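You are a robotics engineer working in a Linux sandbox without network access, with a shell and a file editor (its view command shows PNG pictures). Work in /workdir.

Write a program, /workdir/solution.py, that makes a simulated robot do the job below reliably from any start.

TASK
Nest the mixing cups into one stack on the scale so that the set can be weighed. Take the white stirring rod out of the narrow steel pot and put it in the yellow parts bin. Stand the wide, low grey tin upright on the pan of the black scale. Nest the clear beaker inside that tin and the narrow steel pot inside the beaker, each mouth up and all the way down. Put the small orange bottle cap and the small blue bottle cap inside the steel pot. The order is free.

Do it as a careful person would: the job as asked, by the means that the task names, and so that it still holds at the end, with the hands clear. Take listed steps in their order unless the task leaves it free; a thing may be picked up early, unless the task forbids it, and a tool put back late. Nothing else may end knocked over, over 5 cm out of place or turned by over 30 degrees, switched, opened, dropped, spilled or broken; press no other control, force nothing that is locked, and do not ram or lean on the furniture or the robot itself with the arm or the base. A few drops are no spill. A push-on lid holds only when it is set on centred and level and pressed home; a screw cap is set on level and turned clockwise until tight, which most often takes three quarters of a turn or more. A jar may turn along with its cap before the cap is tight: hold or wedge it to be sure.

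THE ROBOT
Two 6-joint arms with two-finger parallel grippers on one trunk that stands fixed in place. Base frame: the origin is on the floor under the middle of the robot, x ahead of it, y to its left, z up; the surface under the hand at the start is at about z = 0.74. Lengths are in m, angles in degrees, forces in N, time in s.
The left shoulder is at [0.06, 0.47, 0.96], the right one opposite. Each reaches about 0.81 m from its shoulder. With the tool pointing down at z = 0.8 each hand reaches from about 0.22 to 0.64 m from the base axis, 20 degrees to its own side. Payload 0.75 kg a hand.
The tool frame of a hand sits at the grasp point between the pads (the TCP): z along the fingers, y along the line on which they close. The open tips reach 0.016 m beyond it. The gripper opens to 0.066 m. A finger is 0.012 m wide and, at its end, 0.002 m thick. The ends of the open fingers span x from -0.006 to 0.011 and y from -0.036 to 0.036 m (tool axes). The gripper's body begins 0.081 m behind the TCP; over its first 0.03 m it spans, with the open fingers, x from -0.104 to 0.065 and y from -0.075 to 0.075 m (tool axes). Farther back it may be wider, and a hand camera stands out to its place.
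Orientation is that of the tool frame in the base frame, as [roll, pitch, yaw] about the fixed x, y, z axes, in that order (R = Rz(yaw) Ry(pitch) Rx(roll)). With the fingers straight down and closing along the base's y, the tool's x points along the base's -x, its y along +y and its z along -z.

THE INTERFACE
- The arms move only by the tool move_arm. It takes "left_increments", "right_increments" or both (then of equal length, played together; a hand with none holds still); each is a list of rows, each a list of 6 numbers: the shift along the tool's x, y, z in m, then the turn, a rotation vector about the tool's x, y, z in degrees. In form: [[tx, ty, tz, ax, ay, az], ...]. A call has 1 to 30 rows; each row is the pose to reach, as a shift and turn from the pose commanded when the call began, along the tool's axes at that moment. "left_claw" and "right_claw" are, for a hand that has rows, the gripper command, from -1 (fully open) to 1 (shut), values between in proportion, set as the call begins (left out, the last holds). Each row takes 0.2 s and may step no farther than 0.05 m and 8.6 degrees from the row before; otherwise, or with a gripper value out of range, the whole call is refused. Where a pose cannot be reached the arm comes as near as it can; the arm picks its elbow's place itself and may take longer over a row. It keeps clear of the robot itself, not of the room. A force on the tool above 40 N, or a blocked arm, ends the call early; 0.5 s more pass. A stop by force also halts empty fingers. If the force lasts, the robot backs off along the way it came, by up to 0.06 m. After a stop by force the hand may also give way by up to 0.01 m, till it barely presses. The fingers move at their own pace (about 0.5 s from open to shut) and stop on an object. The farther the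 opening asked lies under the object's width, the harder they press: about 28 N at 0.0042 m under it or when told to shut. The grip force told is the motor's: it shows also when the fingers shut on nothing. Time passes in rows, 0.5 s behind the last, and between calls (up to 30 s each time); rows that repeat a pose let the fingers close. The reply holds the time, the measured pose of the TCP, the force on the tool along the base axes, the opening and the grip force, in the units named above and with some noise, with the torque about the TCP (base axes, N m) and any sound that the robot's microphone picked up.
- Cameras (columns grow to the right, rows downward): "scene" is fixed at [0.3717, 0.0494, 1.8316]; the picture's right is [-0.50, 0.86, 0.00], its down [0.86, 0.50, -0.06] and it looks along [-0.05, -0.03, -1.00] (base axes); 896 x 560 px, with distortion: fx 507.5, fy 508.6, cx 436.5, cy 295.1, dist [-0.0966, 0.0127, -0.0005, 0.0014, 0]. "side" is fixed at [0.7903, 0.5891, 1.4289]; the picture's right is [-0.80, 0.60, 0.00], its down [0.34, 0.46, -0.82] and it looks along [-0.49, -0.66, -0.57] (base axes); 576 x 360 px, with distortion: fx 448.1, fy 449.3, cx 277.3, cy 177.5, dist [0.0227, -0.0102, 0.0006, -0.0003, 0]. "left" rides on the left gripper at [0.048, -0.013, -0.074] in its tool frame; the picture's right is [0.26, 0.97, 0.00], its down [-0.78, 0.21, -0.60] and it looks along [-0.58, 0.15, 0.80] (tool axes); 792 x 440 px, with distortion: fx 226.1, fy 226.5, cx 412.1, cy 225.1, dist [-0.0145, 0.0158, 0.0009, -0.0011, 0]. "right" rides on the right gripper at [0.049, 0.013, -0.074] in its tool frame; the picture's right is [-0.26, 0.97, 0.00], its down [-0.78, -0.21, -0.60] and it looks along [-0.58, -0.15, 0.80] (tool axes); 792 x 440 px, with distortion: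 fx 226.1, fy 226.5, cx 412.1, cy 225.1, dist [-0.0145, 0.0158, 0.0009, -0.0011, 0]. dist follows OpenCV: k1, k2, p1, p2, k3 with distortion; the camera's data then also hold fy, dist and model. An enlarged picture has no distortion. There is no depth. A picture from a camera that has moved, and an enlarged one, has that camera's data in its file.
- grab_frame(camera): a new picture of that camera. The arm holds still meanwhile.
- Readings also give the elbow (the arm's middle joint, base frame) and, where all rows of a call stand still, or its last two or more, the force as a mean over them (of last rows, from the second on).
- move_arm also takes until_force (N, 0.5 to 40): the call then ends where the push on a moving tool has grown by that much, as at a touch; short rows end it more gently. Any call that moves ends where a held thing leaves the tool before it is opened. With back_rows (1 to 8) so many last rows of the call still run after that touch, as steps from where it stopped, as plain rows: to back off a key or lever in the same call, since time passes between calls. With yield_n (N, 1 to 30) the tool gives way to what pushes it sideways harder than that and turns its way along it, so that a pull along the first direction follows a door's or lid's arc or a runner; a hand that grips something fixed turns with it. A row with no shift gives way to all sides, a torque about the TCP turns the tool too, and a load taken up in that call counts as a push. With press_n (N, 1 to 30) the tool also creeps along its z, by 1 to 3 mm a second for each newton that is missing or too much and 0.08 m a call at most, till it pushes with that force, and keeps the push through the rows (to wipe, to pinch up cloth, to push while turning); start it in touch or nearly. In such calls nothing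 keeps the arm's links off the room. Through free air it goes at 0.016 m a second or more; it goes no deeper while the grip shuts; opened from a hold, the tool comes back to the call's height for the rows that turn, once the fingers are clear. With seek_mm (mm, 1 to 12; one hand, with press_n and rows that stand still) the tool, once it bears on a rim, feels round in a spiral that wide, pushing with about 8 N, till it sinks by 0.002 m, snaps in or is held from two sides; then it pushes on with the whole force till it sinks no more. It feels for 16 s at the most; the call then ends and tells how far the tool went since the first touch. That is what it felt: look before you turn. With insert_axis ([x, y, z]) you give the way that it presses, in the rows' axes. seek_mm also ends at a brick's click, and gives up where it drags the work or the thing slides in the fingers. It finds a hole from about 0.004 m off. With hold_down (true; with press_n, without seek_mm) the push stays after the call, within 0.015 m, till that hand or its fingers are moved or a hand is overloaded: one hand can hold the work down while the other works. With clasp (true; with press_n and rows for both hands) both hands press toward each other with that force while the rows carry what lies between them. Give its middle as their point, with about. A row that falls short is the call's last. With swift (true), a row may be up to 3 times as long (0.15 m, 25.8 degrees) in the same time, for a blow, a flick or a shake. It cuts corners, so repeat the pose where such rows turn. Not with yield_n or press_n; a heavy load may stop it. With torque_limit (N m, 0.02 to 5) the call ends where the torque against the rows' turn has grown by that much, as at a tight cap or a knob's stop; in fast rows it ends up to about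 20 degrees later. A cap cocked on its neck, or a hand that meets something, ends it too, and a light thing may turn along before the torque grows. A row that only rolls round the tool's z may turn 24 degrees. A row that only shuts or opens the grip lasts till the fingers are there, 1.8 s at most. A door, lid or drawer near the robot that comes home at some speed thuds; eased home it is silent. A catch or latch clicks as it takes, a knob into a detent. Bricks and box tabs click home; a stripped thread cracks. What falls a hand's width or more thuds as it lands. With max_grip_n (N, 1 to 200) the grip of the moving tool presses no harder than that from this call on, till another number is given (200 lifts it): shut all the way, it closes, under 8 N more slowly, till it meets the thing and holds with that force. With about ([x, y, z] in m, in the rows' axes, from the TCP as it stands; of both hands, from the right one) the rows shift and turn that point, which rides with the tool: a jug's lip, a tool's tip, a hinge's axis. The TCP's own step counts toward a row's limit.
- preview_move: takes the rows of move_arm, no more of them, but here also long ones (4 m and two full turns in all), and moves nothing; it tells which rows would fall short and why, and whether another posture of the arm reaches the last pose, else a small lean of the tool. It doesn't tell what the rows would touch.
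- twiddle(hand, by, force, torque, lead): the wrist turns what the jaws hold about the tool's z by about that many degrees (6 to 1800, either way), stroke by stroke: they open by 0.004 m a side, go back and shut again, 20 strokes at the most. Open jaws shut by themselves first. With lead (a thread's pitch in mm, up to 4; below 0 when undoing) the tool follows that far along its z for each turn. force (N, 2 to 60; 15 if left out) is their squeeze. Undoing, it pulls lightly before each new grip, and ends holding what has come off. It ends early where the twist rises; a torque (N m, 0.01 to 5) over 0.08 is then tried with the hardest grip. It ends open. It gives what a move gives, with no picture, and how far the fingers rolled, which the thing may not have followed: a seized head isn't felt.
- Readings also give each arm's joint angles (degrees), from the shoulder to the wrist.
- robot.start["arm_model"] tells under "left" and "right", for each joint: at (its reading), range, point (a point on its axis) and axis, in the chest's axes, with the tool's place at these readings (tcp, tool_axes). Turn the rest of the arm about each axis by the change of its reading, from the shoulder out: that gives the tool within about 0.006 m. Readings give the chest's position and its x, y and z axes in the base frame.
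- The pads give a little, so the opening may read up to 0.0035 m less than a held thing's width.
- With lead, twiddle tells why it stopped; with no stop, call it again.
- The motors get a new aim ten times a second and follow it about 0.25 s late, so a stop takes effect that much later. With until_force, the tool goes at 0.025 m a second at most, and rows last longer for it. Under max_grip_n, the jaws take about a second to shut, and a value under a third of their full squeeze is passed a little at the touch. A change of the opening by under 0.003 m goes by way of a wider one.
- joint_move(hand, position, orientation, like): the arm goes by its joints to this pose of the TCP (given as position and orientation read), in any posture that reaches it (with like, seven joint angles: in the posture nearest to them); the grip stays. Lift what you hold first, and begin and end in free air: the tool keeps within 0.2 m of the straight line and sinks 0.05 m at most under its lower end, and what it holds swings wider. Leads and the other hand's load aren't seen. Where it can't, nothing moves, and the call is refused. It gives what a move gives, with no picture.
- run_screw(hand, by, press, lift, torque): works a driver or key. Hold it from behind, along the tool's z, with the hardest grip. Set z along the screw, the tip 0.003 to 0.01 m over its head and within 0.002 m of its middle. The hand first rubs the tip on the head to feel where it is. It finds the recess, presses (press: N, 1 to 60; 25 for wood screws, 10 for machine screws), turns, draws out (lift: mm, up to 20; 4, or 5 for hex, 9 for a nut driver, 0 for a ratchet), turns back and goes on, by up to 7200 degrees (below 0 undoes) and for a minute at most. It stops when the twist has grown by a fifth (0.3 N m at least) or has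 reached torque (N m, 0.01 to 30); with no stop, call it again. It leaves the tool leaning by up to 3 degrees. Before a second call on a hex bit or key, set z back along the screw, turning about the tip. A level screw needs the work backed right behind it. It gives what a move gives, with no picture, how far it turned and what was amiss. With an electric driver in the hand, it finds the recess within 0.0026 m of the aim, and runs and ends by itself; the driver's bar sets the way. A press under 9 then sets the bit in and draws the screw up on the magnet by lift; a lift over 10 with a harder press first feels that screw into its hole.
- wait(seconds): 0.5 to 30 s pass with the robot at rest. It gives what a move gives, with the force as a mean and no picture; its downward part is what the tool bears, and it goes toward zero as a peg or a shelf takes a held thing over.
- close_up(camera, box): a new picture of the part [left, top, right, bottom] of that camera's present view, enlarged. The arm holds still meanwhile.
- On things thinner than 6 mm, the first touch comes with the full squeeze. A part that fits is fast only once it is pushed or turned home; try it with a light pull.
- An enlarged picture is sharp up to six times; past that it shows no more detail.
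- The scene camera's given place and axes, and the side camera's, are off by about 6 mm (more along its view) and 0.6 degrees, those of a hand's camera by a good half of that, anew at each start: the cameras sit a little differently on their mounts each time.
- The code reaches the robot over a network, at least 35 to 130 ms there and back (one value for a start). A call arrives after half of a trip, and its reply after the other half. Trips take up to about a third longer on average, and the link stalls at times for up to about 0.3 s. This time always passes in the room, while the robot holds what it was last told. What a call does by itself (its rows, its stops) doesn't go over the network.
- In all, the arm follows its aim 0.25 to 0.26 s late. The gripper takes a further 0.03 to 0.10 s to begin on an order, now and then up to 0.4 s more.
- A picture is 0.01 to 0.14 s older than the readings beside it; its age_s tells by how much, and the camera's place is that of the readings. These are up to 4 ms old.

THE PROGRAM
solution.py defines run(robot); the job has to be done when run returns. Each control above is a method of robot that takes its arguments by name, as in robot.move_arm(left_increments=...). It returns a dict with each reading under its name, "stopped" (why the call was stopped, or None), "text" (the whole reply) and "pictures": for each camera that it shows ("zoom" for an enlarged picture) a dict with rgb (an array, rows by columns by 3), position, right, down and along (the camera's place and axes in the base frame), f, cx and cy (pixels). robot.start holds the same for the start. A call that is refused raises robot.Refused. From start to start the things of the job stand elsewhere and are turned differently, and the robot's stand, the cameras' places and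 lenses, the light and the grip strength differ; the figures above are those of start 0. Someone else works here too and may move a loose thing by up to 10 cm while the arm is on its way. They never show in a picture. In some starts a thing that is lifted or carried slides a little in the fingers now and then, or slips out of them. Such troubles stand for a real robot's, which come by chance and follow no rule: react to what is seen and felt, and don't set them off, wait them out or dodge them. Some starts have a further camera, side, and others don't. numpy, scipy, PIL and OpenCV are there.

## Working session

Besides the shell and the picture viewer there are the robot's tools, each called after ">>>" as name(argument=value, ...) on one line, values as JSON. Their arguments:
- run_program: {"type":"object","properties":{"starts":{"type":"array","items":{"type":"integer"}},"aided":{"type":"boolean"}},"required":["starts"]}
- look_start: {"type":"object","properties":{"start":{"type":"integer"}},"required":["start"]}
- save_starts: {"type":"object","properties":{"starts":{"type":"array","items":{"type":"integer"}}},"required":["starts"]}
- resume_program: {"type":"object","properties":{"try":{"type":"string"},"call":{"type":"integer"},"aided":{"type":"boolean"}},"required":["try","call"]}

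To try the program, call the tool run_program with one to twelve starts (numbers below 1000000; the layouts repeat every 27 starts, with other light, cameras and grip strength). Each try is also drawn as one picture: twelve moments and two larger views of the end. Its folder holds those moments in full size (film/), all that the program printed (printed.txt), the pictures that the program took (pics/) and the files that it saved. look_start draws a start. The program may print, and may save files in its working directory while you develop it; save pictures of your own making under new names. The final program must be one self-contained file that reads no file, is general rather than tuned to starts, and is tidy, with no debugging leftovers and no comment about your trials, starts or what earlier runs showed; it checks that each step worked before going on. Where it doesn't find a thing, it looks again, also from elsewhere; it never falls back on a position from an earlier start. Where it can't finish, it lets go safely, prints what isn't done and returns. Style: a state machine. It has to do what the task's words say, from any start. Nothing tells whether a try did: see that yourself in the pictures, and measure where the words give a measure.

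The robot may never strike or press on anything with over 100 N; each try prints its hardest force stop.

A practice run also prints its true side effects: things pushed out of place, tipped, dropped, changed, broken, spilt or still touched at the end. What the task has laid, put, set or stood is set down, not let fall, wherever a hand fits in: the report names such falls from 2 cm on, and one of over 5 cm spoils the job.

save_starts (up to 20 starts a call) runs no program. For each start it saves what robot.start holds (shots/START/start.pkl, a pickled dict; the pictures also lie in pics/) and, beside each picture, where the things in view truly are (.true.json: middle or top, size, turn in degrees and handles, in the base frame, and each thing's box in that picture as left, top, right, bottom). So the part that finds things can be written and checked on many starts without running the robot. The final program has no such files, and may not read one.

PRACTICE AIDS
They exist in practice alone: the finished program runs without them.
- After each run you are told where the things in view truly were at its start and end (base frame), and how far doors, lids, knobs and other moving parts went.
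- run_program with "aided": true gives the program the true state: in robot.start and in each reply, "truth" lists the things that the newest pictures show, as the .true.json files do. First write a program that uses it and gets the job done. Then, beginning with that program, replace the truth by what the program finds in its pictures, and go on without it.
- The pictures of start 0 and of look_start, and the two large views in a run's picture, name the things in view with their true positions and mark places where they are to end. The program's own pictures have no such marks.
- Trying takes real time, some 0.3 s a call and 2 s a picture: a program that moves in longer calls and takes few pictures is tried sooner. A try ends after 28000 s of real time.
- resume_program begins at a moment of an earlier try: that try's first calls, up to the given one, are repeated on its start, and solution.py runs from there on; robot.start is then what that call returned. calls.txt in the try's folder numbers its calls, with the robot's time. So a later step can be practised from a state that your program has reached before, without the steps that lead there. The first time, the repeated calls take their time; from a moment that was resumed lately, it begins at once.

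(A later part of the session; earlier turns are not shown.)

```bash
cd /workdir && cat kin.py
```

```text
from vis import *
class Chain:
    """Kinematics of one arm, from the robot's own description of it."""

    def __init__(self, model, chest):
        used = [i for i, (low, high) in enumerate(model["range"]) if high > low]
        self.used = used
        self.rest = np.radians(model["at"])[used]
        self.limits = np.radians(model["range"])[used]
        self.points = np.array(model["point"])[used] + chest
        self.axes = unit(np.array(model["axis"])[used])
        self.tcp = np.array(model["tcp"]) + chest
        u, _, v = np.linalg.svd(np.array(model["tool_axes"]).T)
        self.tool = u @ v
        self.shoulder = self.points[1]

    def forward(self, joints):
        """The TCP's place and axes, the Jacobian there and the joints' places."""
        rotation, shift, points, axes = np.eye(3), np.zeros(3), [], []
        for point, axis, spin in zip(self.points, self.axes, turn(self.axes * (joints - self.rest)[:, None])):
            points.append(rotation @ point + shift)
            axes.append(rotation @ axis)
            shift = shift + rotation @ (point - spin @ point)
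            rotation = rotation @ spin
        place = rotation @ self.tcp + shift
        return place, rotation @ self.tool, np.c_[np.cross(axes, place - np.array(points)), axes].T, np.array(points)

    def outward(self, joints):
        """The level direction in which the arm reaches."""
        return turn(self.axes[0] * (joints[0] - self.rest[0])) @ unit(np.cross(self.axes[1], UP))

    def inverse(self, place, axes, joints):
        """Joint angles for a pose, from a guess nearby, and what is left of the way.

        A straight wrist leaves the forearm's roll open; it is then kept small.
        """
        unroll = np.diag([0, 0, 0, 3e-5, 0, 0])
        for _ in range(60):
            at, turned, jacobian, _ = self.forward(joints)
            miss = np.r_[place - at, 0.2 * rotvec_of(axes @ turned.T)]
            jacobian[3:] *= 0.2
            step = np.linalg.solve(jacobian.T @ jacobian + unroll + 3e-5 * np.eye(6), jacobian.T @ miss - unroll @ joints)
            if np.abs(step).max() < 2e-5:
                break
            joints = np.clip(joints + step * min(1, 0.4 / np.abs(step).max()), *self.limits.T)
        return joints, float(np.linalg.norm(miss))


TIP = np.array([0.0025, 0.0, 0.016])
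FULL_OPENING = 0.066
STIFFNESS = 700  # N for each m that the aim lies under the tips
STRETCH = 0.58  # with the wrist farther from the shoulder, the elbow is too straight to be steered
# The gripper's rail, motor and camera: their x and y spans and how far behind the fingertips they begin.
BODY = [((-0.036, 0.036), (-0.075, 0.075), 0.097), ((-0.104, -0.03), (-0.028, 0.028), 0.097),
        ((0.035, 0.066), (-0.03, 0.03), 0.082)]


def pointing(heading, tilt, roll=0.0):
    """Tool axes: fingers down, swung out by `tilt` degrees toward `heading`, then rolled about themselves."""
    return (about_up(heading) @ turn([0, -math.radians(tilt), 0]) @ np.diag([-1.0, 1, -1])
            @ about_up(math.radians(roll)))


class Blocked(Exception):
    """A move was stopped or fell short."""


class Hand:
    """One arm with its camera. Places are those of the point between the fingertips, in the scene's frame."""

    def __init__(self, link, name):
        self.link, self.name = link, name
        start = link.robot.start
        self.chain = Chain(start["arm_model"][name], np.array(start["chest position"]))
        self.mount = self.read_axes.T @ View(start["pictures"][name]).axes
        self.eye_to_tip = np.array([-0.0455, 0.0125 if name == "left" else -0.0125, 0.092])
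        self.bias, self.skew, self.grip_limit = np.zeros(3), np.eye(3), 200
        self.drift, self.way = np.zeros(6), np.zeros(6)
        self.aim = self.joints() + self.softness(self.joints())[0]
        self.goal = self.tip, self.read_axes

    def value(self, key):
        return self.link.reading[f"{self.name}_{key}"]

    @property
    def read_axes(self):
        return Rotation.from_euler("xyz", self.value("orientation"), degrees=True).as_matrix()

    @property
    def axes(self):
        return self.read_axes @ self.skew

    @property
    def tip(self):
        return np.array(self.value("position")) + self.read_axes @ TIP + self.bias

    @property
    def opening(self):
        return self.value("width")

    def joints(self):
        """The joints' angles, made finer with the reading of the tool's pose."""
        joints = np.radians(self.value("joint angles"))[self.chain.used]
        return self.chain.inverse(np.array(self.value("position")), self.read_axes, joints)[0]

    def hulls(self):
        """Convex pieces that together cover the arm and its gripper."""
        _, _, _, points = self.chain.forward(self.joints())
        bones = [points[1], points[2], points[4], self.tip - self.bias - 0.11 * self.read_axes[:, 2]]
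        cube = box_corners(*[(-0.04, 0.04)] * 3) + self.bias
        parts = [box_corners(xs, ys, (-back, -back - 0.045)) for xs, ys, back in BODY] + finger_hulls(self.opening)
        return ([np.vstack([a + cube, b + cube]) for a, b in zip(bones, bones[1:])]
                + [self.tip + part @ self.read_axes.T for part in parts])

    def stretch(self, place, axes):
        """How far the wrist is from the shoulder at a pose."""
        return np.linalg.norm(place - self.bias - axes @ (TIP + [0, 0, 0.2]) - self.chain.shoulder)

    def reach(self, places):
        """The level distance of places from the shoulder."""
        return np.linalg.norm((places - self.bias - self.chain.shoulder)[..., :2], axis=-1)

    def eased(self, place, axes):
        """Tool axes, swung out as far as it takes to reach a place."""
        swung = [turn(about_up(self.heading(place)) @ [0, -angle, 0]) @ axes for angle in np.radians(np.arange(0, 15, 0.5))]
        return next((option for option in swung if self.stretch(place, option) <= STRETCH), axes)

    def heading(self, place):
        away = np.asarray(place) - self.bias - self.chain.shoulder
        return np.arctan2(away[..., 1], away[..., 0])

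    def posture(self, place, tilt, roll=0.0):
        """Tool axes that lie in the arm's own plane."""
        return pointing(self.heading(place), tilt, roll)

    def solve(self, place, axes, guess):
        return self.chain.inverse(place - self.bias - axes @ TIP, axes, guess)

    def path(self, place, joints, stops, pace):
        """Joint angles row by row along straight lines through the stops; the tool turns along with the arm."""
        axes, rows = self.goal[1], []
        axes = about_up(self.heading(place) - self.heading(self.goal[0])) @ axes
        for end, end_axes in stops:
            first, last = about_up(-self.heading(place)) @ axes, about_up(-self.heading(end)) @ end_axes
            spin = rotvec_of(last @ first.T)
            total = np.degrees(np.linalg.norm(spin) + abs(self.heading(end) - self.heading(place)))
            count = max(1, math.ceil(max(np.linalg.norm(end - place) / pace, total / 6)))
            for part in np.arange(1, count + 1) / count:
                at = place + part * (end - place)
                joints, miss = self.solve(at, about_up(self.heading(at)) @ turn(part * spin) @ first, joints)
                if miss > 0.006:
                    raise Blocked(f"the {self.name} arm does not reach {np.round(at, 3)}")
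                rows.append(joints)
            place, axes = end, end_axes
        return rows

    def softness(self, joints):
        """How far each joint sags under the arm's weight, and how far its friction holds it back."""
        at, _, _, points = self.chain.forward(joints)
        elbow, wrist, tcp = (np.array([points[2], points[4], at]) - self.chain.shoulder) @ self.chain.outward(joints)
        load = 0.4 * elbow + 0.8 * wrist + 0.6 * tcp
        return (np.radians([0, -2.0 * load, 0, 0, -2.5 * (tcp - wrist), 0]),
                np.radians([0.12, 0.33 + load, 0.4, 0, 0.2, 0]))

    def travel(self, stops, pace, touching=False):
        """Move through the stops, leading each joint by its sag and its friction."""
        before, aims, aim = self.joints(), [], self.aim
        start = self.goal[0] if touching else self.tip
        last = self.solve(*self.goal, before)[0] if touching else before
        for joints in self.path(start, last, stops, pace):
            sag, play = self.softness(joints)
            going = np.abs(joints - last) > math.radians(0.04)
            self.way = np.where(going, np.sign(joints - last), self.way)
            aim = np.where(going | (play == 0), joints + sag + self.drift + self.way * play, aim)
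            last = np.where(going, joints, last)
            aims.append(aim)
        self.goal = stops[-1]
        while aims:
            self.ensure(self.send(aims))
        self.ensure("fell short" if np.linalg.norm(self.tip - self.goal[0]) > 0.035 else None)
        if not touching:
            now = self.joints()
            sag, play = self.softness(now)
            lead = self.aim - now - sag
            went = (now - before) * self.way > math.radians(0.12)
            self.drift = np.where(went, lead - self.way * play, np.clip(self.drift, lead - play, lead + play)) * (play > 0)

    def ensure(self, stopped):
        """After a stop, start afresh from where the arm is."""
        if stopped:
            self.goal, self.aim = (self.tip, self.read_axes), self.joints()
            self.way, self.drift = np.zeros(6), np.zeros(6)
            raise Blocked(f"the {self.name} arm stopped: {stopped}")

    @staticmethod
    def row(start, place, axes):
        """The shift and turn, along the tool's own axes, from one pose of the TCP to another."""
        return np.r_[start[1].T @ (place - start[0]), np.degrees(rotvec_of(start[1].T @ axes))]

    def send(self, aims):
        """Play as many aims as one call takes and remove them from the list. Tells why the call stopped, if it did."""
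        start, rows, last = self.chain.forward(self.aim), [], np.zeros(6)
        while aims and len(rows) < 26:
            self.aim = aims.pop(0)
            row = self.row(start, *self.chain.forward(self.aim)[:2])
            count = math.ceil(max(np.linalg.norm((row - last)[:3]) / 0.048, np.linalg.norm((row - last)[3:]) / 8.3, 0.1))
            rows += [(last + (row - last) * (k + 1) / count).tolist() for k in range(count)]
            last = row
        rows += rows[-1:] * min(2, 30 - len(rows))
        return self.link.call("move_arm", **{f"{self.name}_increments": rows})["stopped"]

    def move(self, place, axes=None, pace=0.03, within=None, rounds=4):
        """Go to a pose; with `within`, correct until the reading is that near."""
        place, axes = np.array(place, float), self.goal[1] if axes is None else axes
        for _ in range(rounds):
            self.travel([(place, axes)], pace)
            if within is None or np.linalg.norm(self.tip - place) < within:
                break

    def sink(self, depth):
        """Go straight down, gently and yielding to what is in the way. Tells how far the hand stayed behind."""
        self.travel([(self.goal[0] - depth * UP, self.goal[1])], 0.005, touching=True)
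        return self.tip[2] - self.goal[0][2]

    def nudge(self, shift):
        """Shift the aim alone: in touch, that changes the push without a jerk."""
        place, axes, _, _ = self.chain.forward(self.aim)
        self.goal = self.goal[0] + shift, self.goal[1]
        self.ensure(self.send([self.chain.inverse(place + shift, axes, self.aim)[0]]))

    def bear_down(self, force, lowest):
        """Push straight down with a force until the tips sink no more or pass a level; then ease off. Tells where they got."""
        spot, levels = self.tip, []
        for _ in range(90):
            if self.tip[2] < lowest or (len(levels) > 4 and levels[-5] - levels[-1] < 0.0005):
                break
            lead = self.tip[2] - self.goal[0][2]
            lacking = min((force - self.value("ft_force")[2]) / STIFFNESS, 2 * force / STIFFNESS - lead)
            if lead < 0.012:
                spot = spot + np.clip(self.tip - spot, -0.0007, 0.0007) * (lead > 0.004)
            self.nudge(np.r_[0.6 * (spot - self.tip)[:2], -np.clip(lacking, -0.002, 0.005)])
            if lacking < 0.005:
                self.link.call("wait", seconds=7)
                levels.append(self.tip[2])
        level = self.tip[2]
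        self.nudge(self.tip - self.goal[0])
        return level

    def grip(self, opening, force=200):
        claw = float(np.clip(1 - 2 * opening / FULL_OPENING, -1, 1))
        limit = {} if force == self.grip_limit else {"max_grip_n": force}
        self.link.call("move_arm", **{f"{self.name}_increments": [[0.0] * 6] * 2, f"{self.name}_claw": claw}, **limit)
        self.grip_limit = force

    def clears_robot(self, place, axes):
        """Whether the arm can take a pose without meeting the robot's own body."""
        row = self.row(self.chain.forward(self.aim), place - self.bias - axes @ TIP, axes)
        return "robot's body" not in self.link.call("preview_move", **{f"{self.name}_increments": [row.tolist()]})["text"]

    def aim_camera(self, view):
        view.axes = self.axes @ self.mount
        view.place = self.tip - self.axes @ self.eye_to_tip
        return view

    def look(self, points=None, masked=True):
        """A picture from the hand's camera, enlarged to some points of space if they are given."""
        lens = self.aim_camera(self.link.lens[self.name])
        view = self.aim_camera(self.link.picture(self.name, None if points is None else lens.project(points)))
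        for hull in finger_hulls(self.opening) if masked else ():
            view.hide(self.tip + hull @ self.axes.T)
        return view

    def calibrate(self):
        """Measure where the open fingers are in the hand's own camera."""
        around = np.array([[x, y, z] for x, z in ((0.015, 0.005), (-0.03, -0.03)) for y in (-0.045, 0.045)])
        view = self.look(self.tip + around @ self.axes.T, masked=False)
        found = locate(view, finger_wire(self.opening), Pose(self.tip, self.axes), [0.012] * 3)
        if found.support > 0.35:
            self.eye_to_tip = self.axes.T @ (found.centre - view.place)

    def anchor(self, view, found, known):
        """Correct the hand's place and lean so that a thing is seen at its known pose."""
        level, centre = swing(found.axis, known.axis), known.centre
        shift = centre - self.tip - level @ (found.centre - self.tip)
        self.rebase(self.bias + shift, self.read_axes.T @ level @ self.axes)
        self.aim_camera(view)

    def rebase(self, bias, skew):
        self.goal, self.bias, self.skew = (self.goal[0] + bias - self.bias, self.goal[1]), bias, skew


class Link:
    """The robot, with its latest reading."""

    def __init__(self, robot):
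        self.robot, self.reading = robot, robot.start
        self.lens = {name: View(picture) for name, picture in robot.start["pictures"].items()}

    def call(self, name, **arguments):
        reply = getattr(self.robot, name)(**arguments)
        if "left_position" in reply:
            self.reading = reply
        return reply

    def picture(self, camera, pixels=None):
        """A new picture, enlarged to the box around some pixels if they are given."""
        if pixels is None:
            return View(self.call("grab_frame", camera=camera)["pictures"][camera])
        size = np.array([self.lens[camera].width, self.lens[camera].height])
        low, high = np.clip(pixels.min(0), 0, size - 60), np.clip(pixels.max(0), 60, size)
        box = [int(v) for v in (*low, *np.maximum(high, low + 60))]
        return View(self.call("close_up", camera=camera, box=box)["pictures"]["zoom"])
```

```bash
cd /workdir && cat things.py
```

```text
from kin import *
BENCH = 0.74
AREA = np.array([[0.19, -0.52], [0.68, 0.44]])
WARMTH = (0.5, 0.2, -0.7)
VESSELS = ("tin", "beaker", "pot")
CAPS = ("blue cap", "orange cap")
HOST = {"rod": "bin", "tin": "scale", "beaker": "tin", "blue cap": "pot", "orange cap": "pot", "pot": "beaker"}


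def scale_wire():
    """The scale's top and its display, from the middle of its pan."""
    parts = []
    for quarter, (x, y) in enumerate([(0.074, 0.067), (-0.11, 0.067), (-0.11, -0.067), (0.074, -0.067)]):
        parts.append(arc(0.018, 0, quarter * np.pi / 2, (quarter + 1) * np.pi / 2, 4) + [x, y, 0, 0, 0, 0, 0])
    parts += [segment((-0.11, y, 0), (0.074, y, 0), 22) for y in (-0.085, 0.085)]
    parts += [segment((x, -0.067, 0), (x, 0.067, 0), 16) for x in (-0.128, 0.092)]
    parts += [segment((x, -0.03, 0), (x, 0.03, 0), 8) for x in (-0.118, -0.092)]
    parts += [segment((-0.118, y, 0), (-0.092, y, 0), 4) for y in (-0.03, 0.03)]
    return Wire(parts, 0.085)


SHAPES = {
    "scale": scale_wire(),
    "bin": Block(np.vstack([box_corners((-0.116, 0.116), (-0.075, 0.075), [0]),
                            box_corners((-0.112, 0.112), (-0.069, 0.069), [-0.125])]), 0.1, WARMTH),
    "rod": Block(box_corners((-0.079, 0.079), (-0.006, 0.006), (-0.0025, 0.0025)), 0.03),
    "tin": Cylinder([(0.045, -0.0005), (0.043, 0)], (0.044, 0.04), 0.06, 0.7, floor=(0.037, -0.057)),
    "beaker": Cylinder([(0.0355, -0.0005), (0.0337, -0.0005)], (0.0353, 0.0353), 0.095, 0.2),
    "pot": Cylinder([(0.032, 0), (0.029, 0)], (0.032, 0.03), 0.08, 0.7),
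    **{cap: Cylinder([(0.018, -0.0005)], (0.018, 0.018), 0.016, 1.0, WARMTH) for cap in CAPS},
}
HEIGHT = {"scale": 0.018, "bin": 0.125, "rod": 0.0025, **{name: SHAPES[name].height for name in VESSELS + CAPS}}
FLOOR_DEPTH = {"scale": 0.0, "bin": 0.121, "tin": 0.056, "beaker": 0.091, "pot": 0.076}
ROD_LEAN = math.radians(30)
# The tapered pot's rim over the beaker's: where it gets snug, and where it is all the way down.
SNUG_RISE, HOME_RISE = 0.02, HEIGHT["pot"] - FLOOR_DEPTH["beaker"]
STACKING = ("scale", "bin") + VESSELS + CAPS + ("rod",)


def nest(rise):
    return Nest(SHAPES["beaker"], SHAPES["pot"], rise)


def level_grid(low, high, step, z):
    x, y = np.meshgrid(np.arange(low[0], high[0], step), np.arange(low[1], high[1], step), indexing="ij")
    return np.stack([x, y, np.full_like(x, z)], -1)


def bench_white(view):
    """The colour of the bare bench in a picture."""
    pixels = view.project(level_grid((0.3, -0.4), (0.65, 0.4), 0.005, BENCH))
    colours = view.sample(view.rgb, pixels)[view.shows(pixels)].astype(float)
    colours = colours[np.ptp(colours, axis=1) <= np.percentile(np.ptp(colours, axis=1), 80)]
    return np.median(colours[colours.sum(1) >= np.percentile(colours.sum(1), 40)], 0)


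def colour_mask(view, name, white):
    """Where a picture has the colour of the bin or of a cap."""
    red, green, blue = cv2.split(cv2.GaussianBlur(np.float32(view.rgb / white), (0, 0), 0.8))
    warmth = (red - blue) / (red + green + blue + 0.15)
    hue = (green - blue) / np.where(np.abs(red - blue) > 1e-3, red - blue, 1e-3)
    if name == "blue cap":
        return warmth < -0.07
    return (warmth > 0.1) & (hue > 0.35) & ((hue > 0.655) if name == "bin" else (hue < 0.67))


def blobs(view, mask, z):
    """The patches of a mask that lie over the work area, largest first: their places on a level and their areas."""
    _, _, stats, middles = cv2.connectedComponentsWithStats(np.uint8(mask & (view.hidden == 0)))
    found = []
    for index in 1 + np.argsort(-stats[1:, cv2.CC_STAT_AREA])[:60]:
        place = view.on_level(middles[index], z)
        if (AREA[0] < place[:2]).all() and (place[:2] < AREA[1]).all() and view.depth(place) > 0:
            found.append((place, stats[index, cv2.CC_STAT_AREA] * view.pixel_size(place) ** 2))
    return found


def candidates(view, shape, z, attitudes, count, low=AREA[0], high=AREA[1]):
    """The likeliest poses of a shape whose origin lies on a level, by a coarse sweep over part of the bench."""
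    step = shape.size / 12
    shrink = 2 ** int(np.clip(round(math.log2(step / abs(view.pixel_size(np.r_[(low + high) / 2, z])))), 0, 3))
    tile = level_grid((-0.08, -0.08), (0.08, 0.08), step, 0).reshape(-1, 3)
    places, scores, turned = [], [], []
    for middle in level_grid(low + 0.08, high + 0.07, 0.16, z).reshape(-1, 3):
        for axes in attitudes if view.depth(middle) > 0.05 else ():
            score = sweep(view, shape, Pose(middle, axes), np.c_[tile, 0 * tile], shrink)
            best = best_apart(tile, score, 3, 0.4 * shape.size)
            places += list(middle + tile[best])
            scores += list(score[best])
            turned += [axes] * len(best)
    facing = np.array([axes[:, 0] + axes[:, 2] for axes in turned]) * 0.4 * shape.size
    return [Pose(places[i], turned[i])
            for i in best_apart(np.c_[places, facing], np.array(scores), count, 0.5 * shape.size)]


def whiteness(view, white, points):
    """How bright a picture is at some points of space, as a share of the bench's brightness."""
    return (view.sample(view.rgb, view.project(points)) / white).min(-1)


def leaning_rod(pot, azimuth):
    """The pose of the rod as it rests across the pot; its x axis points to its upper end."""
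    axes = about_up(azimuth) @ turn([0, ROD_LEAN - np.pi / 2, 0]) @ turn([np.pi / 2, 0, 0])
    return Pose(pot.centre + about_up(azimuth) @ [0.019, 0, -0.004], axes)


def lying_stripes(view, z, count):
    """The likeliest poses of the rod lying on a level: bright stripes of its width and length."""
    step, middle = 0.002, np.r_[AREA.mean(0), z]
    grid = level_grid((-0.52, -0.52), (0.52, 0.52), step, 0)
    tone = np.log(view.rgb[..., 2] + np.float32(8))
    found = []
    for angle in np.radians(np.arange(0, 180, 3)):
        places = middle + grid @ about_up(angle).T
        pixels = view.project(places)
        strip = cv2.blur(view.sample(tone, pixels), (2, 9))
        ridge = strip - np.maximum(np.roll(strip, 5, 1), np.roll(strip, -5, 1))
        ridge *= view.shows(pixels) & ((AREA[0] < places[..., :2]) & (places[..., :2] < AREA[1])).all(-1)
        ridge = np.clip(ridge, -0.05, 0.25)
        body = np.sort([np.roll(ridge, k, 0) for k in range(-32, 33, 8)], 0)[:5].mean(0)
        body -= np.maximum(np.maximum(np.roll(ridge, 48, 0), np.roll(ridge, -48, 0)), 0)
        best = np.unravel_index(body.argmax(), body.shape)
        found.append(Pose(places[best], about_up(angle)))
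        found[-1].score = body[best]
    return [found[i] for i in best_apart(np.array([pose.centre for pose in found]),
                                         np.array([pose.score for pose in found]), count, 0.03)]


class Bench:
    """What is known of the things: a pose for each one that was last seen, in the scene camera's frame."""

    def __init__(self):
        self.at = {}
        self.potted = set()
        self.rise, self.seated = SNUG_RISE, False
        self.ground = np.empty((0, 2), np.float32)

    def local(self, name, points):
        return (points - self.at[name].centre) @ self.at[name].axes

    def beyond(self, name, points):
        """How far points lie outside the ground plan of a thing."""
        shape, local = SHAPES[name], self.local(name, points)[..., :2]
        if isinstance(shape, Cylinder):
            return np.linalg.norm(local, axis=-1) - shape.radius
        out = np.maximum(shape.corners[:, :2].min(0) - local, local - shape.corners[:, :2].max(0))
        return np.linalg.norm(np.maximum(out, 0), axis=-1) + np.minimum(out.max(-1), 0)

    def clearance(self, points, ignored):
        """The least distance from some points to the things; below zero inside one."""
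        least = 1.0
        for name, pose in self.at.items():
            if name in ignored:
                continue
            if name == "rod":
                local = self.local(name, points)
                gaps = np.hypot(np.maximum(np.abs(local[:, 0]) - 0.08, 0), np.linalg.norm(local[:, 1:], axis=1)) - 0.006
            else:
                side, above = self.beyond(name, points), points[:, 2] - pose.centre[2]
                gaps = np.hypot(np.maximum(side, 0), np.maximum(above, 0)) + np.minimum(np.maximum(side, above), 0)
            least = min(least, gaps.min())
        return least

    def skyline(self, points, ignored):
        """For each point, the height of the tallest thing that lies under it or close beside."""
        def cells(places):
            return np.clip((places[..., :2] - AREA[0]) / 0.002 + 50, 0, 599).astype(np.int32)

        relief = np.full((600, 600), BENCH, np.float32)
        hulls = [pose.points(SHAPES[name].corners) for name, pose in self.at.items() if name not in ignored]
        for hull in sorted(hulls, key=lambda corners: corners[:, 2].max()):
            cv2.fillConvexPoly(relief, cv2.convexHull(cells(hull)), float(hull[:, 2].max()))
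        column, row = np.moveaxis(cells(points), -1, 0)
        return cv2.dilate(relief, cv2.getStructuringElement(cv2.MORPH_ELLIPSE, (17, 17)))[row, column]

    def outside(self, points):
        """How far points lie outside the part of the bench that the things have stood on."""
        sides = np.roll(self.ground, -1, 0) - self.ground
        normals = unit(np.c_[sides[:, 1], -sides[:, 0]])
        return ((points[..., None, :2] - self.ground) * normals).sum(-1).max(-1)

    def carrier(self, name, place):
        """The innermost thing that a thing at this place stands on or in, if any."""
        under = [other for other in STACKING[:STACKING.index(name)]
                 if other in FLOOR_DEPTH and other in self.at and self.beyond(other, place) < -0.005]
        return under[-1] if under else None

    def with_contents(self, name):
        """A thing and all that it carries."""
        return [name] + [other for other in STACKING[STACKING.index(name) + 1:]
                         if other in self.at and self.beyond(name, self.at[other].centre) < -0.005]

    def relocate(self, name, top):
        shift = top - self.at[name].centre
        for other in self.with_contents(name):
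            self.at[other] = Pose(self.at[other].centre + shift, self.at[other].axes)

    def rest_height(self, name, place):
        """The height of a thing's origin when it rests at this place."""
        under = self.carrier(name, place)
        if (name, under) == ("pot", "beaker"):
            return self.at[under].centre[2] + self.rise
        return HEIGHT[name] + (self.at[under].centre[2] - FLOOR_DEPTH[under] if under else BENCH)

    def settle(self, view, name, pose):
        """Keep a found pose, slid along the line of sight to where the thing can rest."""
        pixel = view.project(pose.centre)
        place = view.on_level(pixel, BENCH + HEIGHT[name])
        self.at[name] = Pose(view.on_level(pixel, self.rest_height(name, place)), pose.axes)
        plan = np.float32(self.at[name].points(SHAPES[name].corners)[:, :2])
        self.ground = cv2.convexHull(np.vstack([self.ground, plan]))[:, 0]

    def is_in(self, name, host):
        return name in self.at and host in self.at and self.carrier(name, self.at[name].centre) == host

    def is_done(self, name):
        if not self.is_in(name, HOST[name]):
            return False
        if name == "tin":
            return np.abs(self.local("scale", self.at[name].centre)[:2]).max() < 0.028
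        return name != "pot" or self.seated

    def mouth(self, name):
        """The height of a thing's top, or of the top of the vessel around it if that is higher."""
        around = self.carrier(name, self.at[name].centre)
        return max(self.at[other].centre[2] for other in (name, around) if other)

    def is_nest(self, name):
        return name == "beaker" and self.is_in("pot", "beaker")

    def shape(self, name):
        return nest(self.rise) if self.is_nest(name) else SHAPES[name]

    def fit(self, view, name, shift, lean):
        """Find a thing near its known pose; of a pot that is not yet seated, measure the rise as well."""
        known = self.at[name]
        if not self.is_nest(name) or self.seated:
            return locate(view, self.shape(name), known, shift, lean)
        rim = locate(view, SHAPES["pot"], Pose(known.centre + self.rise * UP), np.add(shift, [0, 0, 0.02]), lean)
        start, rises = locate(view, SHAPES["beaker"], known, shift, lean), np.arange(HOME_RISE, SNUG_RISE + 0.01, 0.0015)
        for _ in range(2):
            fits = [(polish(view, nest(rise), guess, known, shift, lean), rise) for rise in rises
                    for guess in (start, Pose(rim.centre - rise * rim.axis, rim.axes))]
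            found, rise = max(fits, key=lambda fit: fit[0].score)
            start = best_of([found, locate(view, nest(rise), known, shift, lean)])
            rim, rises = Pose(start.centre + rise * start.axis, start.axes), rise + np.arange(-3, 4) * 0.001
        if start.support > 0.5:
            self.rise = max(rise, HOME_RISE)
        return start

    def missing(self):
        return [name for name in SHAPES if name not in self.at]

    @staticmethod
    def around(shape, pose, margin):
        """Points that frame a thing for an enlarged picture."""
        corners = pose.points(shape.corners)
        return np.vstack([corners + margin * step for step in np.vstack([np.eye(3), -np.eye(3)])])

    def confirm(self, view, name):
        """Look for the scale or the bin near its known pose."""
        found = locate(view, SHAPES[name], self.at[name], [0.02, 0.02, 0.005], yaw=6)
        if found.support > 0.55 and found.seen > 0.25:
            self.settle(view, name, found)
            return True
        return False

    def has_moved(self, view, name):
        """Whether what a picture shows of the scale or the bin belies its known pose."""
        known = self.at[name]
        found = locate(view, SHAPES[name], known, [0.02, 0.02, 0.005], yaw=6)
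        shift = view.on_level(view.project(found.centre), known.centre[2]) - known.centre
        return found.seen > 0.1 and (found.support < 0.45 or np.linalg.norm(shift) > 0.012)

    def survey(self, camera, afresh):
        """Find things with a camera, which gives a picture, enlarged to some points if asked.

        With `afresh` every known place is doubted; otherwise only the missing things are looked for.
        """
        view = camera()
        white = bench_white(view)
        before = dict(self.at) if afresh else {}
        for name, find in (("scale", self.find_scale), ("bin", self.find_bin)):
            if name in before and not self.confirm(view, name):
                del self.at[name]
            if name not in self.at:
                find(view, white)
        for name in VESSELS + CAPS + ("rod",) if afresh else ():
            self.at.pop(name, None)
        self.find_vessels(camera, view, before)
        for name in CAPS:
            if name not in self.at:
                self.find_cap(camera, view, white, name)
        for find in (self.find_rod_in_bin, self.find_rod_in_pot, self.find_lying_rod):
            if "rod" not in self.at:
                find(camera, view, white)
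        if "pot" in self.at and "beaker" in self.at and not self.is_in("pot", "beaker"):
            self.rise, self.seated = SNUG_RISE, False

    def find_scale(self, view, _):
        shape, turns = SHAPES["scale"], [about_up(angle) for angle in np.radians(np.arange(-40, 41, 8))]
        found = best_of(locate(view, shape, pose, [0.008, 0.008, 0.008], yaw=6)
                        for pose in candidates(view, shape, BENCH + HEIGHT["scale"], turns, 3))
        if found.support > 0.55 and found.seen > 0.5:
            self.settle(view, "scale", found)

    def find_bin(self, view, white):
        shape, turns = SHAPES["bin"], [about_up(angle) for angle in np.radians(np.arange(0, 180, 8))]
        top = BENCH + HEIGHT["bin"]
        found = best_of(locate(view, shape, pose, [0.01, 0.01, 0.004], yaw=6)
                        for place, area in blobs(view, colour_mask(view, "bin", white), top - 0.05)[:1] if area > 0.008
                        for pose in candidates(view, shape, top, turns, 2, place[:2] - 0.08, place[:2] + 0.07))
        if found and found.support > 0.5:
            self.settle(view, "bin", found)

    def fit_upright(self, view, name, place):
        """The best fit of an upright thing that is seen near a place."""
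        pixel = view.project(place)
        guess = Pose(view.on_level(pixel, self.rest_height(name, place)))
        return locate(view, SHAPES[name], guess, [0.012, 0.012, 0.02])

    def find_vessels(self, camera, view, before):
        """Each one where it was, then anywhere on the bench, then in or around one of the others."""
        def try_at(place, names, least):
            zoom = camera(self.around(SHAPES["tin"], Pose(place), 0.025))
            fits = {name: self.fit_upright(zoom, name, place) for name in names}
            name = max(fits, key=lambda key: fits[key].score)
            if fits[name].score > least:
                self.settle(zoom, name, fits[name])

        def lacking():
            return [name for name in VESSELS if name not in self.at]

        for name in lacking():
            if name in before:
                try_at(before[name].centre, [name], 0.55)
        tried = []
        for name in lacking():
            for guess in candidates(view, SHAPES[name], BENCH + HEIGHT[name], [np.eye(3)], 6) if name in lacking() else ():
                taken = any(self.beyond(other, guess.centre) < 0 for other in VESSELS if other in self.at)
                if name in lacking() and not taken and all(np.linalg.norm(guess.centre[:2] - p) > 0.008 for p in tried):
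                    tried.append(guess.centre[:2])
                    try_at(guess.centre, lacking(), 0.6)
        for name in lacking():
            for other in reversed(VESSELS):
                if other in self.at and name not in self.at:
                    try_at(self.at[other].centre, [name], 0.7)
        for name in VESSELS:
            if name in self.at:
                self.settle(view, name, self.at[name])

    def find_cap(self, camera, view, white, name):
        """In the open, or else in the pot, where it need be seen only once."""
        patches = blobs(view, colour_mask(view, name, white), BENCH + HEIGHT[name])
        sized = sorted((abs(math.log(area / 0.0011)), index) for index, (_, area) in enumerate(patches))
        for place in [patches[index][0] for misfit, index in sized[:3] if misfit < 1.2]:
            if self.carrier(name, place) != "pot":
                zoom = camera(self.around(SHAPES[name], Pose(place), 0.025))
                found = self.fit_upright(zoom, name, place)
                if found.support > 0.55 and coloured_part(zoom, name, white, found, 0.015) > 0.7:
                    self.potted.discard(name)
                    return self.settle(zoom, name, found)
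        if "pot" in self.at and name not in self.potted:
            self.peer_into_pot(camera(self.around(SHAPES["pot"], self.at["pot"], 0.01)), white, name)
        if "pot" in self.at and name in self.potted:
            self.put_on_floor(name, "pot")

    def peer_into_pot(self, view, white, name):
        if coloured_part(view, name, white, self.at["pot"], 0.025) > 0.05:
            self.potted.add(name)

    def put_on_floor(self, name, host):
        self.at[name] = Pose(self.at[host].centre - (FLOOR_DEPTH[host] - HEIGHT[name]) * UP, self.at[host].axes)

    def find_rod_in_bin(self, camera, _, white):
        """A long pale streak on the yellow floor."""
        if "bin" in self.at:
            zoom, inside = camera(self.around(SHAPES["bin"], self.at["bin"], 0)), self.at["bin"]
            floor = inside.points(level_grid((-0.105, -0.062), (0.105, 0.062), 0.001, -FLOOR_DEPTH["bin"]))
            pixels = zoom.project(floor)
            shown = zoom.shows(pixels) & (self.beyond("bin", zoom.on_level(pixels, inside.centre[2])) < -0.012)
            red, _, blue = cv2.split(cv2.blur(np.float32(zoom.sample(zoom.rgb, pixels) / white), (2, 2)))
            paleness = (blue + 0.02) / (red + 0.02)
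            pale = shown & (paleness > np.median(paleness[shown]) + 0.2) if shown.any() else shown
            for streak in cv2.findContours(np.uint8(pale), cv2.RETR_EXTERNAL, cv2.CHAIN_APPROX_NONE)[0]:
                width, length = sorted(cv2.minAreaRect(streak)[1])
                if length > 50 and 2 < width < 20:
                    self.put_on_floor("rod", "bin")

    def find_rod_in_pot(self, camera, _, white):
        """Leaning across the pot with its white end up."""
        shape = SHAPES["rod"]
        if "pot" in self.at:
            zoom = camera(self.around(SHAPES["pot"], self.at["pot"], 0.05))
            rests = [leaning_rod(self.at["pot"], azimuth) for azimuth in np.radians(np.arange(0, 360, 3))]
            fits = [refine(zoom, shape, rest, rest, np.repeat([0.002, 0.03], 3), [3, 2.5, 2, 1.5, 1.5]) for rest in rests]
            end = segment((0.066, 0, 0), (0.079, 0, 0), 6)[:, :3]
            found = best_of(fit for fit in fits if whiteness(zoom, white, fit.points(end)).max() > 1.0)
            if found and found.score > 0.45:
                self.at["rod"] = found

    def find_lying_rod(self, camera, view, white):
        """Flat or on its edge: a white bar that is paler than what lies beside it and beyond both its ends."""
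        shape = SHAPES["rod"]
        lines = [segment((first, y, 0), (last, y, 0), 20)[:, :3] for first, last, y in (
            (-0.07, 0.07, 0), (0.087, 0.1, 0), (-0.087, -0.1, 0), (-0.07, 0.07, 0.012), (-0.07, 0.07, -0.012))]
        for guess in lying_stripes(view, BENCH + 0.008, 6):
            zoom = camera(self.around(shape, guess, 0.025))
            found = best_of(locate(zoom, shape, Pose(guess.centre, guess.axes @ turn([roll, 0, 0])), [0.012, 0.012, 0.015], yaw=4)
                            for roll in (0, np.pi / 2))
            flat = Pose(found.centre, about_up(math.atan2(found.axes[1, 0], found.axes[0, 0])))
            on, *off = [np.median(whiteness(zoom, white, flat.points(line))) for line in lines]
            if found.support > 0.5 and on > max(0.9, 1.05 * max(off)):
                self.settle(zoom, "rod", flat)
                return


def coloured_part(view, name, white, pose, radius):
    """The share of a disc about a pose that has the colour of a thing."""
    disc = np.vstack([arc(radius * part, 0, 0, 2 * np.pi, int(40 * part))[:, :3] for part in (0.2, 0.4, 0.6, 0.8, 1)])
    pixels = view.project(pose.points(disc))
    shown = view.shows(pixels)
    return view.sample(np.float32(colour_mask(view, name, white)), pixels)[shown].sum() / max(shown.sum(), 1)
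```

```bash
cd /workdir && cat plan.py; cat ed1.py ld.py mont.py
```

```text
from things import *
from collections import Counter, namedtuple

# How a thing is gripped: the opening before, the fingers' distance from its axis, their depth under its top,
# the widths that show a good hold, and the opening that lets it go.
Grip = namedtuple("Grip", "opening wall depth widths release")
GRIPS = {
    "rod": Grip(0.04, 0.0, 0.007, (0.001, 0.014), 0.02),
    "tin": Grip(0.034, 0.043, 0.018, (0.0005, 0.008), 0.014),
    "beaker": Grip(0.034, 0.0342, 0.018, (0.0005, 0.008), 0.014),
    "pot": Grip(0.03, 0.03, 0.014, (0.0005, 0.008), 0.011),
    "nest": Grip(0.034, 0.032, 0.024, (0.002, 0.014), 0.018),
    "ledge": Grip(0.02, 0.0335, 0.0025, (0.001, 0.0056), 0.02),
    **{cap: Grip(0.056, 0.0, 0.009, (0.032, 0.039), 0.04) for cap in CAPS},
}
LIFT, HOVER = 0.017, 0.01  # how high a thing is carried over what it passes, and held over where it goes


def gripper_points(opening):
    """Points all over the underside of a gripper, from between its tips."""
    body = [box_corners(np.linspace(*xs, 4), np.linspace(*ys, 7), [-back]) for xs, ys, back in BODY]
    hulls = finger_hulls(opening)
    blades = [hull[:4] + part * (hull[4:8] - hull[:4]) for hull in hulls[::2] for part in (0.25, 0.5, 0.75)]
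    return np.vstack(body + hulls + blades)


def tilt_cost(tilt):
    return max(tilt - 12, 0) ** 2 / 100 + max(12 - tilt, 0) / 30


def ceiling(hand, place, axes):
    """The point over a place from which a hand comes down to it: as high as it easily reaches."""
    lifts = [lift for lift in np.arange(0, 1.04 - place[2], 0.01) if hand.stretch(place + lift * UP, axes) < STRETCH - 0.012]
    return place + max(lifts, default=0) * UP


class Transfer:
    """One way to take a round thing somewhere: the hand, its tilt and yaw, and the side of the wall it pinches."""

    def __init__(self, bench, name, host, target, hand, tilt, yaw, side):
        self.bench, self.name, self.host, self.target = bench, name, host, target
        self.hand, self.tilt, self.yaw, self.side = hand, tilt, math.radians(yaw), side
        self.grip, self.source = GRIPS["nest" if bench.is_nest(name) else name], bench.at[name]
        self.key, self.hides_host = (name, hand.name, yaw, side), name in VESSELS and host in VESSELS

    def attitude(self, tip):
        return pointing(self.hand.heading(tip) + self.yaw, self.tilt)

    def pose(self, top):
        """The tool's pose when the thing's top is at a place."""
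        offset = [0.6 * self.grip.depth * math.tan(math.radians(self.tilt)), self.side * self.grip.wall, -self.grip.depth]
        tip = top
        for _ in range(3):
            tip = top + about_up(self.hand.heading(tip) + self.yaw) @ offset
        return tip, self.attitude(tip)

    def pick_pose(self):
        return self.pose(self.source.centre)

    def look_pose(self):
        tip, axes = self.pose(self.source.centre + (self.grip.depth + 0.06) * UP)
        tip = tip + (0.02 + 0.001 * max(self.tilt - 20, 0)) * unit(axes[:, 0] * [1, 1, 0])
        return tip, self.attitude(tip)

    def near_pose(self):
        return self.pose(self.source.centre + (self.grip.depth + 0.015) * UP)

    def hover(self):
        """Where the thing's top is just before it goes down."""
        mouth = self.bench.mouth(self.host) if self.host else self.target[2] - HEIGHT[self.name]
        return np.r_[self.target[:2], mouth + HEIGHT[self.name] + HOVER]

    def aside(self, part):
        """A place beside the hover from which the camera looks past the thing at its host."""
        out, across, _ = about_up(self.hand.heading(self.target) + self.yaw).T
        gap = SHAPES[self.host].radius + SHAPES[self.name].radius + 0.014
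        return self.hover() - part * (self.side * gap * across + np.clip(0.0026 * (self.tilt - 8), 0, 0.065) * out)

    def stations(self):
        """The places at which the camera looks for the host: the farthest free one first, the hover last."""
        if not self.hides_host:
            return [self.hover()]
        bench, corners = self.bench, SHAPES[self.name].corners
        ignored = bench.with_contents(self.name) + [self.host]
        free = [part for part in (1, 0.85, 0.7, 0.55)
                if bench.clearance(self.aside(part) + corners, ignored) > 0.022 and bench.outside(self.aside(part)) < 0]
        return [self.aside(part) for part in free[:1] + [0.4, 0]]

    def route(self, start, end):
        """Places for the thing's top from one to another, low in case it slips: round what is tall rather than over it."""
        bench, hand, shape = self.bench, self.hand, SHAPES[self.name]
        tip, axes = self.pose(start)
        rigid = np.vstack([tip - start + gripper_points(self.grip.release) @ axes.T, shape.corners])
        bends = level_grid(*AREA, 0.025, 0).reshape(-1, 3)
        bends = bends[(bench.outside(bends) < -shape.radius) & (hand.reach(bends) < max(hand.reach(start), hand.reach(end)))]
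        bends, parts = np.vstack([(start + end) / 2, bends]), np.linspace(0, 1, 17)[:, None, None]
        ways = np.vstack([start + parts[:-1] * (bends - start), bends + parts * (end - bends)]).swapaxes(0, 1)
        turns = turn((hand.heading(start) - hand.heading(ways)).reshape(-1, 1) * UP)
        under = bench.skyline(ways.reshape(-1, 1, 3) + rigid @ turns, bench.with_contents(self.name))
        levels = (under - rigid[:, 2]).max(1).reshape(len(ways), -1)
        levels[:, 0] = start[2] - LIFT
        ways[..., 2] = LIFT + cv2.dilate(levels, np.ones((1, 3)))
        heights, steps = ways[:, 1:, 2] - shape.height - BENCH, np.linalg.norm(np.diff(ways, axis=1), axis=-1)
        way = ways[(steps * (1 + (heights / 0.035) ** 2)).sum(1).argmin()]
        straight = np.linalg.norm(np.diff(way, 2, axis=0), axis=1) < 0.0005
        return [way[0], *way[1:-1][~straight], way[-1], end]

    def stops(self):
        return [self.look_pose(), self.pick_pose(), self.pose(self.hover()), self.pose(self.target)]

    def posture_cost(self):
        usual_side = 1 if self.hand.name == "right" else -1
        brink = self.bench.outside(self.aside(0.7) if self.hides_host else self.target) + (0.01 if self.host else 0.04)
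        return tilt_cost(self.tilt) + 4 * abs(self.yaw) + 0.6 * (self.side == -usual_side) + 30 * max(brink, 0)

    def cost(self):
        """How awkward this way is: reach, posture, nearness to other things and reach over unknown ground."""
        stops = self.stops()
        spare = STRETCH - max(self.hand.stretch(*stop) for stop in stops)
        if spare < 0.004:
            return math.inf
        cost = self.posture_cost() + (max(0.03 - spare, 0) / 0.015) ** 2
        carried = self.bench.with_contents(self.name)
        for (tip, axes), opening, under in ((stops[1], self.grip.opening, self.bench.carrier(self.name, self.source.centre)),
                                            (stops[-1], self.grip.release, self.host)):
            points = tip + gripper_points(opening) @ axes.T
            around = self.bench.with_contents(under) + [self.bench.carrier(under, self.bench.at[under].centre)] if under else []
            cost += 400 * max(0.016 - self.bench.clearance(points, carried + around), 0)
            cost += 12 * max(self.bench.outside(points[points[:, 0] > tip[0] - 0.03]).max(), 0)
        return cost

    def is_possible(self):
        try:
            self.hand.path(self.hand.tip, self.hand.joints(), self.stops(), 0.06)
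        except Blocked:
            return False
        lowest = self.pick_pose(), self.stops()[-1]
        tip, axes = min(lowest, key=lambda pose: pose[0][0])
        return self.hand.clears_robot(tip - [0.005, 0, 0.005], axes)


class Push(Transfer):
    """One way to press the pot home in the beaker: first with spread fingers, then with one fingertip on its rim."""

    def __init__(self, bench, hand, tilt, side):
        super().__init__(bench, "beaker", None, bench.at["beaker"].centre, hand, tilt, 0, side)
        self.grip, self.key = GRIPS["ledge"], ("push", hand.name, side)

    def middle_pose(self, height, back=0.0):
        """The tool's pose with its tips so high over the beaker's rim, on its axis or short of it."""
        tip = self.target + about_up(self.hand.heading(self.target)) @ [0.002 - back, 0, height]
        return tip, self.attitude(tip)


class RodTransfer(Transfer):
    """One way to take the rod by an end and lay it in the bin, its free end first."""

    SLOPE = 15

    def __init__(self, bench, hand, end, roll, heading):
        self.bench, self.name, self.host, self.hand = bench, "rod", "bin", hand
        self.grip, self.source = GRIPS["rod"], bench.at["rod"]
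        self.along, self.roll = end * self.source.axes[:, 0], roll
        self.azimuth = math.atan2(self.along[1], self.along[0])
        self.tilt = math.degrees(math.asin(self.along[2])) - self.SLOPE
        self.heading = heading + math.atan2(*bench.at["bin"].axes[1::-1, 0])
        self.skewness = abs(math.sin(heading))
        self.leans = bench.is_in("rod", "pot")
        self.key = "rod", hand.name, end, roll

    def pick_pose(self):
        axes = pointing(self.azimuth, self.tilt, self.roll)
        return self.source.centre + 0.062 * self.along + (self.grip.depth if self.leans else 0) * axes[:, 2], axes

    def look_pose(self):
        tip, axes = self.pick_pose()
        if self.leans:
            return tip - 0.06 * unit(self.along * [1, 1, 0]) + 0.04 * UP, pointing(self.azimuth, 22, self.roll)
        return tip + 0.07 * UP, axes

    def near_pose(self):
        tip, axes = self.pick_pose()
        return tip - 0.03 * axes[:, 2], axes

    def lifted_pose(self):
        tip, axes = self.pick_pose()
        return tip + (0.021 * unit(self.along * [1, 1, 0]) + 0.095 * UP if self.leans else 0.04 * UP), axes

    def lay_pose(self, lift=0.0):
        """Upright in the bin, as deep as the gripper's body clears its rim."""
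        tip = self.bench.at["bin"].centre + about_up(self.heading) @ [0.056, 0, lift - 0.088]
        return tip, pointing(self.heading, 0, self.roll)

    def stops(self):
        return [self.look_pose(), self.pick_pose(), self.lifted_pose(), self.lay_pose(0.155), self.lay_pose()]

    def posture_cost(self):
        yaws = [(heading + math.radians(self.roll) - self.hand.heading(tip) + np.pi) % (2 * np.pi) - np.pi
                for heading, (tip, _) in ((self.azimuth, self.pick_pose()), (self.heading, self.lay_pose()))]
        return 0.3 * abs(yaws[0]) + 0.3 * abs(yaws[1] - yaws[0]) + self.skewness + self.roll / 90


class Planner:
    """Chooses the next transfer. The pot goes into the beaker on the bench, where the arms are not stretched."""

    ORDER = ("rod", "tin") + CAPS + ("pot", "beaker")
    RELAY_COST = 2.5

    def __init__(self, bench, hands):
        self.bench, self.hands = bench, hands
        self.failures, self.goal = Counter(), None

    def note_failure(self, transfer):
        self.failures.update([transfer.key, self.goal])

    def is_open(self, name):
        """Whether a thing is still to be put in its place, and that is still worth a try."""
        bench = self.bench
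        return name in bench.at and HOST[name] in bench.at and not bench.is_done(name) and self.failures[name] < 7

    def is_ready(self, name):
        if name == "beaker":
            return self.bench.is_done("tin") and not self.is_open("pot")
        return name not in CAPS + ("pot",) or not self.bench.is_in("rod", "pot")

    def next(self):
        for self.goal in self.ORDER:
            transfer = self.is_open(self.goal) and self.is_ready(self.goal) and self.step_toward(self.goal)
            if transfer:
                return transfer
        return None

    def step_toward(self, name):
        bench = self.bench
        if name == "rod":
            return self.best(self.rod_ways())[1]
        if name in ("tin", "pot") and bench.is_in("beaker", "tin"):
            spots = self.spots("beaker", bench.at["tin"].centre)
            return self.best([way for spot in spots for way in self.ways("beaker", spot)])[1]
        if name == "pot" and bench.is_in("pot", "beaker"):
            return self.best([Push(bench, hand, tilt, side) for hand in self.hands
                              for tilt in range(4, 33, 2) for side in (1, -1)])[1]
        return self.round_transfer(name)

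    def price(self, way):
        return way.cost() + 1.2 * self.failures[way.key]

    def best(self, ways):
        """The cheapest way that the arm can follow, with its cost."""
        priced = sorted(((self.price(way), way) for way in ways), key=lambda pair: pair[0])
        return next((pair for pair in priced[:40] if pair[0] < 30 and pair[1].is_possible()), (math.inf, None))

    def rod_ways(self):
        ends = (1,) if self.bench.is_in("rod", "pot") else (1, -1)
        return [RodTransfer(self.bench, hand, end, roll, math.radians(half + off)) for hand in self.hands
                for end in ends for roll in (0, 180) for half in (0, 180) for off in (-30, -15, 0, 15, 30)]

    def ways(self, name, spot=None):
        """All ways to take a thing to its host, or else to a spot of the bench."""
        host, target = (HOST[name], self.target(name)) if spot is None else (None, spot)
        return [Transfer(self.bench, name, host, target, hand, tilt, yaw, side) for hand in self.hands
                for tilt in range(0, 41, 2) for yaw in (0, -15, 15, -30, 30) for side in ((0,) if name in CAPS else (1, -1))]

    def target(self, name):
        """Where a thing's top is when it is let go at its host."""
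        top = self.bench.at[HOST[name]].centre
        if name in CAPS:
            return np.r_[top[:2], self.bench.mouth("pot") + GRIPS[name].depth - 0.007]
        if name == "pot":
            return top + SNUG_RISE * UP
        if name == "tin":
            toward = unit(sum(hand.chain.shoulder + hand.bias - top for hand in self.hands) * [1, 1, 0])
            top = top + toward * np.clip(min(hand.reach(top) for hand in self.hands) - 0.61, 0, 0.014)
        return top + (HEIGHT[name] - FLOOR_DEPTH[HOST[name]]) * UP

    def round_transfer(self, name):
        """Straight to the host, or first to a spot of the bench from which that is much easier.

        For the pot, it may be the beaker that goes to such a spot.
        """
        bench = self.bench
        cost, choice = self.best(self.ways(name))
        if cost < self.RELAY_COST + 1.5:
            return choice
        for mover, other in [("beaker", "pot"), ("pot", "beaker")] if name == "pot" else [(name, HOST[name])]:
            for spot in self.spots(mover, bench.at[other].centre):
                ways, before = self.ways(mover, spot), dict(bench.at)
                bench.relocate(mover, spot)
                rest = min(map(self.price, self.ways(name))) + self.RELAY_COST * (2 if (name, mover) == ("pot", "pot") else 1)
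                bench.at = before
                first_cost, first = self.best(ways) if rest < cost else (math.inf, None)
                if first_cost + rest < cost:
                    cost, choice = first_cost + rest, first
        return choice

    def spots(self, name, target):
        """Free places on the bench for a thing, those first that need the least reach on its way to a target."""
        bench, radius = self.bench, SHAPES[name].radius
        grid = level_grid(*AREA, 0.01, BENCH + HEIGHT[name]).reshape(-1, 3)
        gaps = np.min([bench.beyond(other, grid) - radius - (0.016 if other == "scale" else 0.03)
                       for other in bench.at if other not in bench.with_contents(name)], 0)
        grid = grid[(gaps > 0) & (bench.outside(grid) < -0.014)]

        def strain(end):
            reach = [np.maximum(hand.reach(grid), hand.reach(end)) for hand in self.hands]
            return np.maximum(np.min(reach, 0) - 0.54, 0) ** 2

        merit = -(strain(bench.at[name].centre) + strain(target) + np.maximum(bench.outside(grid) + 0.04, 0) ** 2
                  + 0.002 * np.linalg.norm(grid - bench.at[name].centre, axis=1))
        return [grid[index] for index in best_apart(grid, merit, 6, 0.025)] if len(grid) else []
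def edit(f,pairs):
    s=open(f).read()
    for a,b in pairs:
        assert s.count(a)==1,(f,s.count(a),a); s=s.replace(a,b)
    open(f,'w').write(s)
def between(f,a,b,new):
    s=open(f).read(); i=s.index(a); j=s.index(b,i) if b else len(s); open(f,'w').write(s[:i]+new+s[j:])
from things import *
import pickle
np.set_printoptions(suppress=True,precision=1,linewidth=200)
def load(f):
    d=pickle.load(open(f,'rb')); v=View.__new__(View); v.__dict__.update(d['view']); v.rgb=cv2.imdecode(d['rgb'],-1); v.hidden=cv2.imdecode(d['hidden'],-1); v._cache={}
    sh=Nest(SHAPES['beaker'],SHAPES['pot'],d['offset'][2]) if d['name']=='Nest' else SHAPES.get(d['name'])
    return v,sh,Pose(*d['prior']),Pose(*d['found']),d

def draw(v,sh,p,txt=''):
    im=(255*(v.rgb/255.)**.75).astype(np.uint8); u=outline(v,sh,p)[1]
    for q in u[v.shows(u)]: cv2.circle(im,tuple((q*16).round().astype(int)),20,(255,0,0),-1,cv2.LINE_AA,4)
    im=np.ascontiguousarray(im[...,::-1]); cv2.putText(im,txt,(5,22),0,.7,(0,255,255),2); return im
def sheet(ims,cols,f,w=440):
    ims=[cv2.resize(i,(w,int(w*440/792)),interpolation=cv2.INTER_AREA) for i in ims]
    while len(ims)%cols: ims.append(0*ims[0])
    cv2.imwrite(f,np.vstack([np.hstack(ims[i:i+cols]) for i in range(0,len(ims),cols)]))
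import sys,cv2,numpy as np
out=sys.argv[1]; cols=int(sys.argv[2]); sc=float(sys.argv[3]); fs=sys.argv[4:]
ims=[cv2.imread(f) for f in fs]
ims=[cv2.resize(i,None,fx=sc,fy=sc,interpolation=cv2.INTER_AREA if sc<1 else cv2.INTER_CUBIC) for i in ims]
h=max(i.shape[0] for i in ims); w=max(i.shape[1] for i in ims)
rows=(len(ims)+cols-1)//cols
M=np.zeros((rows*h,cols*w,3),np.uint8)
for k,(i,f) in enumerate(zip(ims,fs)):
    cv2.putText(i,f[-32:],(4,14),0,0.45,(0,255,255),1)
    M[k//cols*h:k//cols*h+i.shape[0],k%cols*w:k%cols*w+i.shape[1]]=i
cv2.imwrite(out,M)
```

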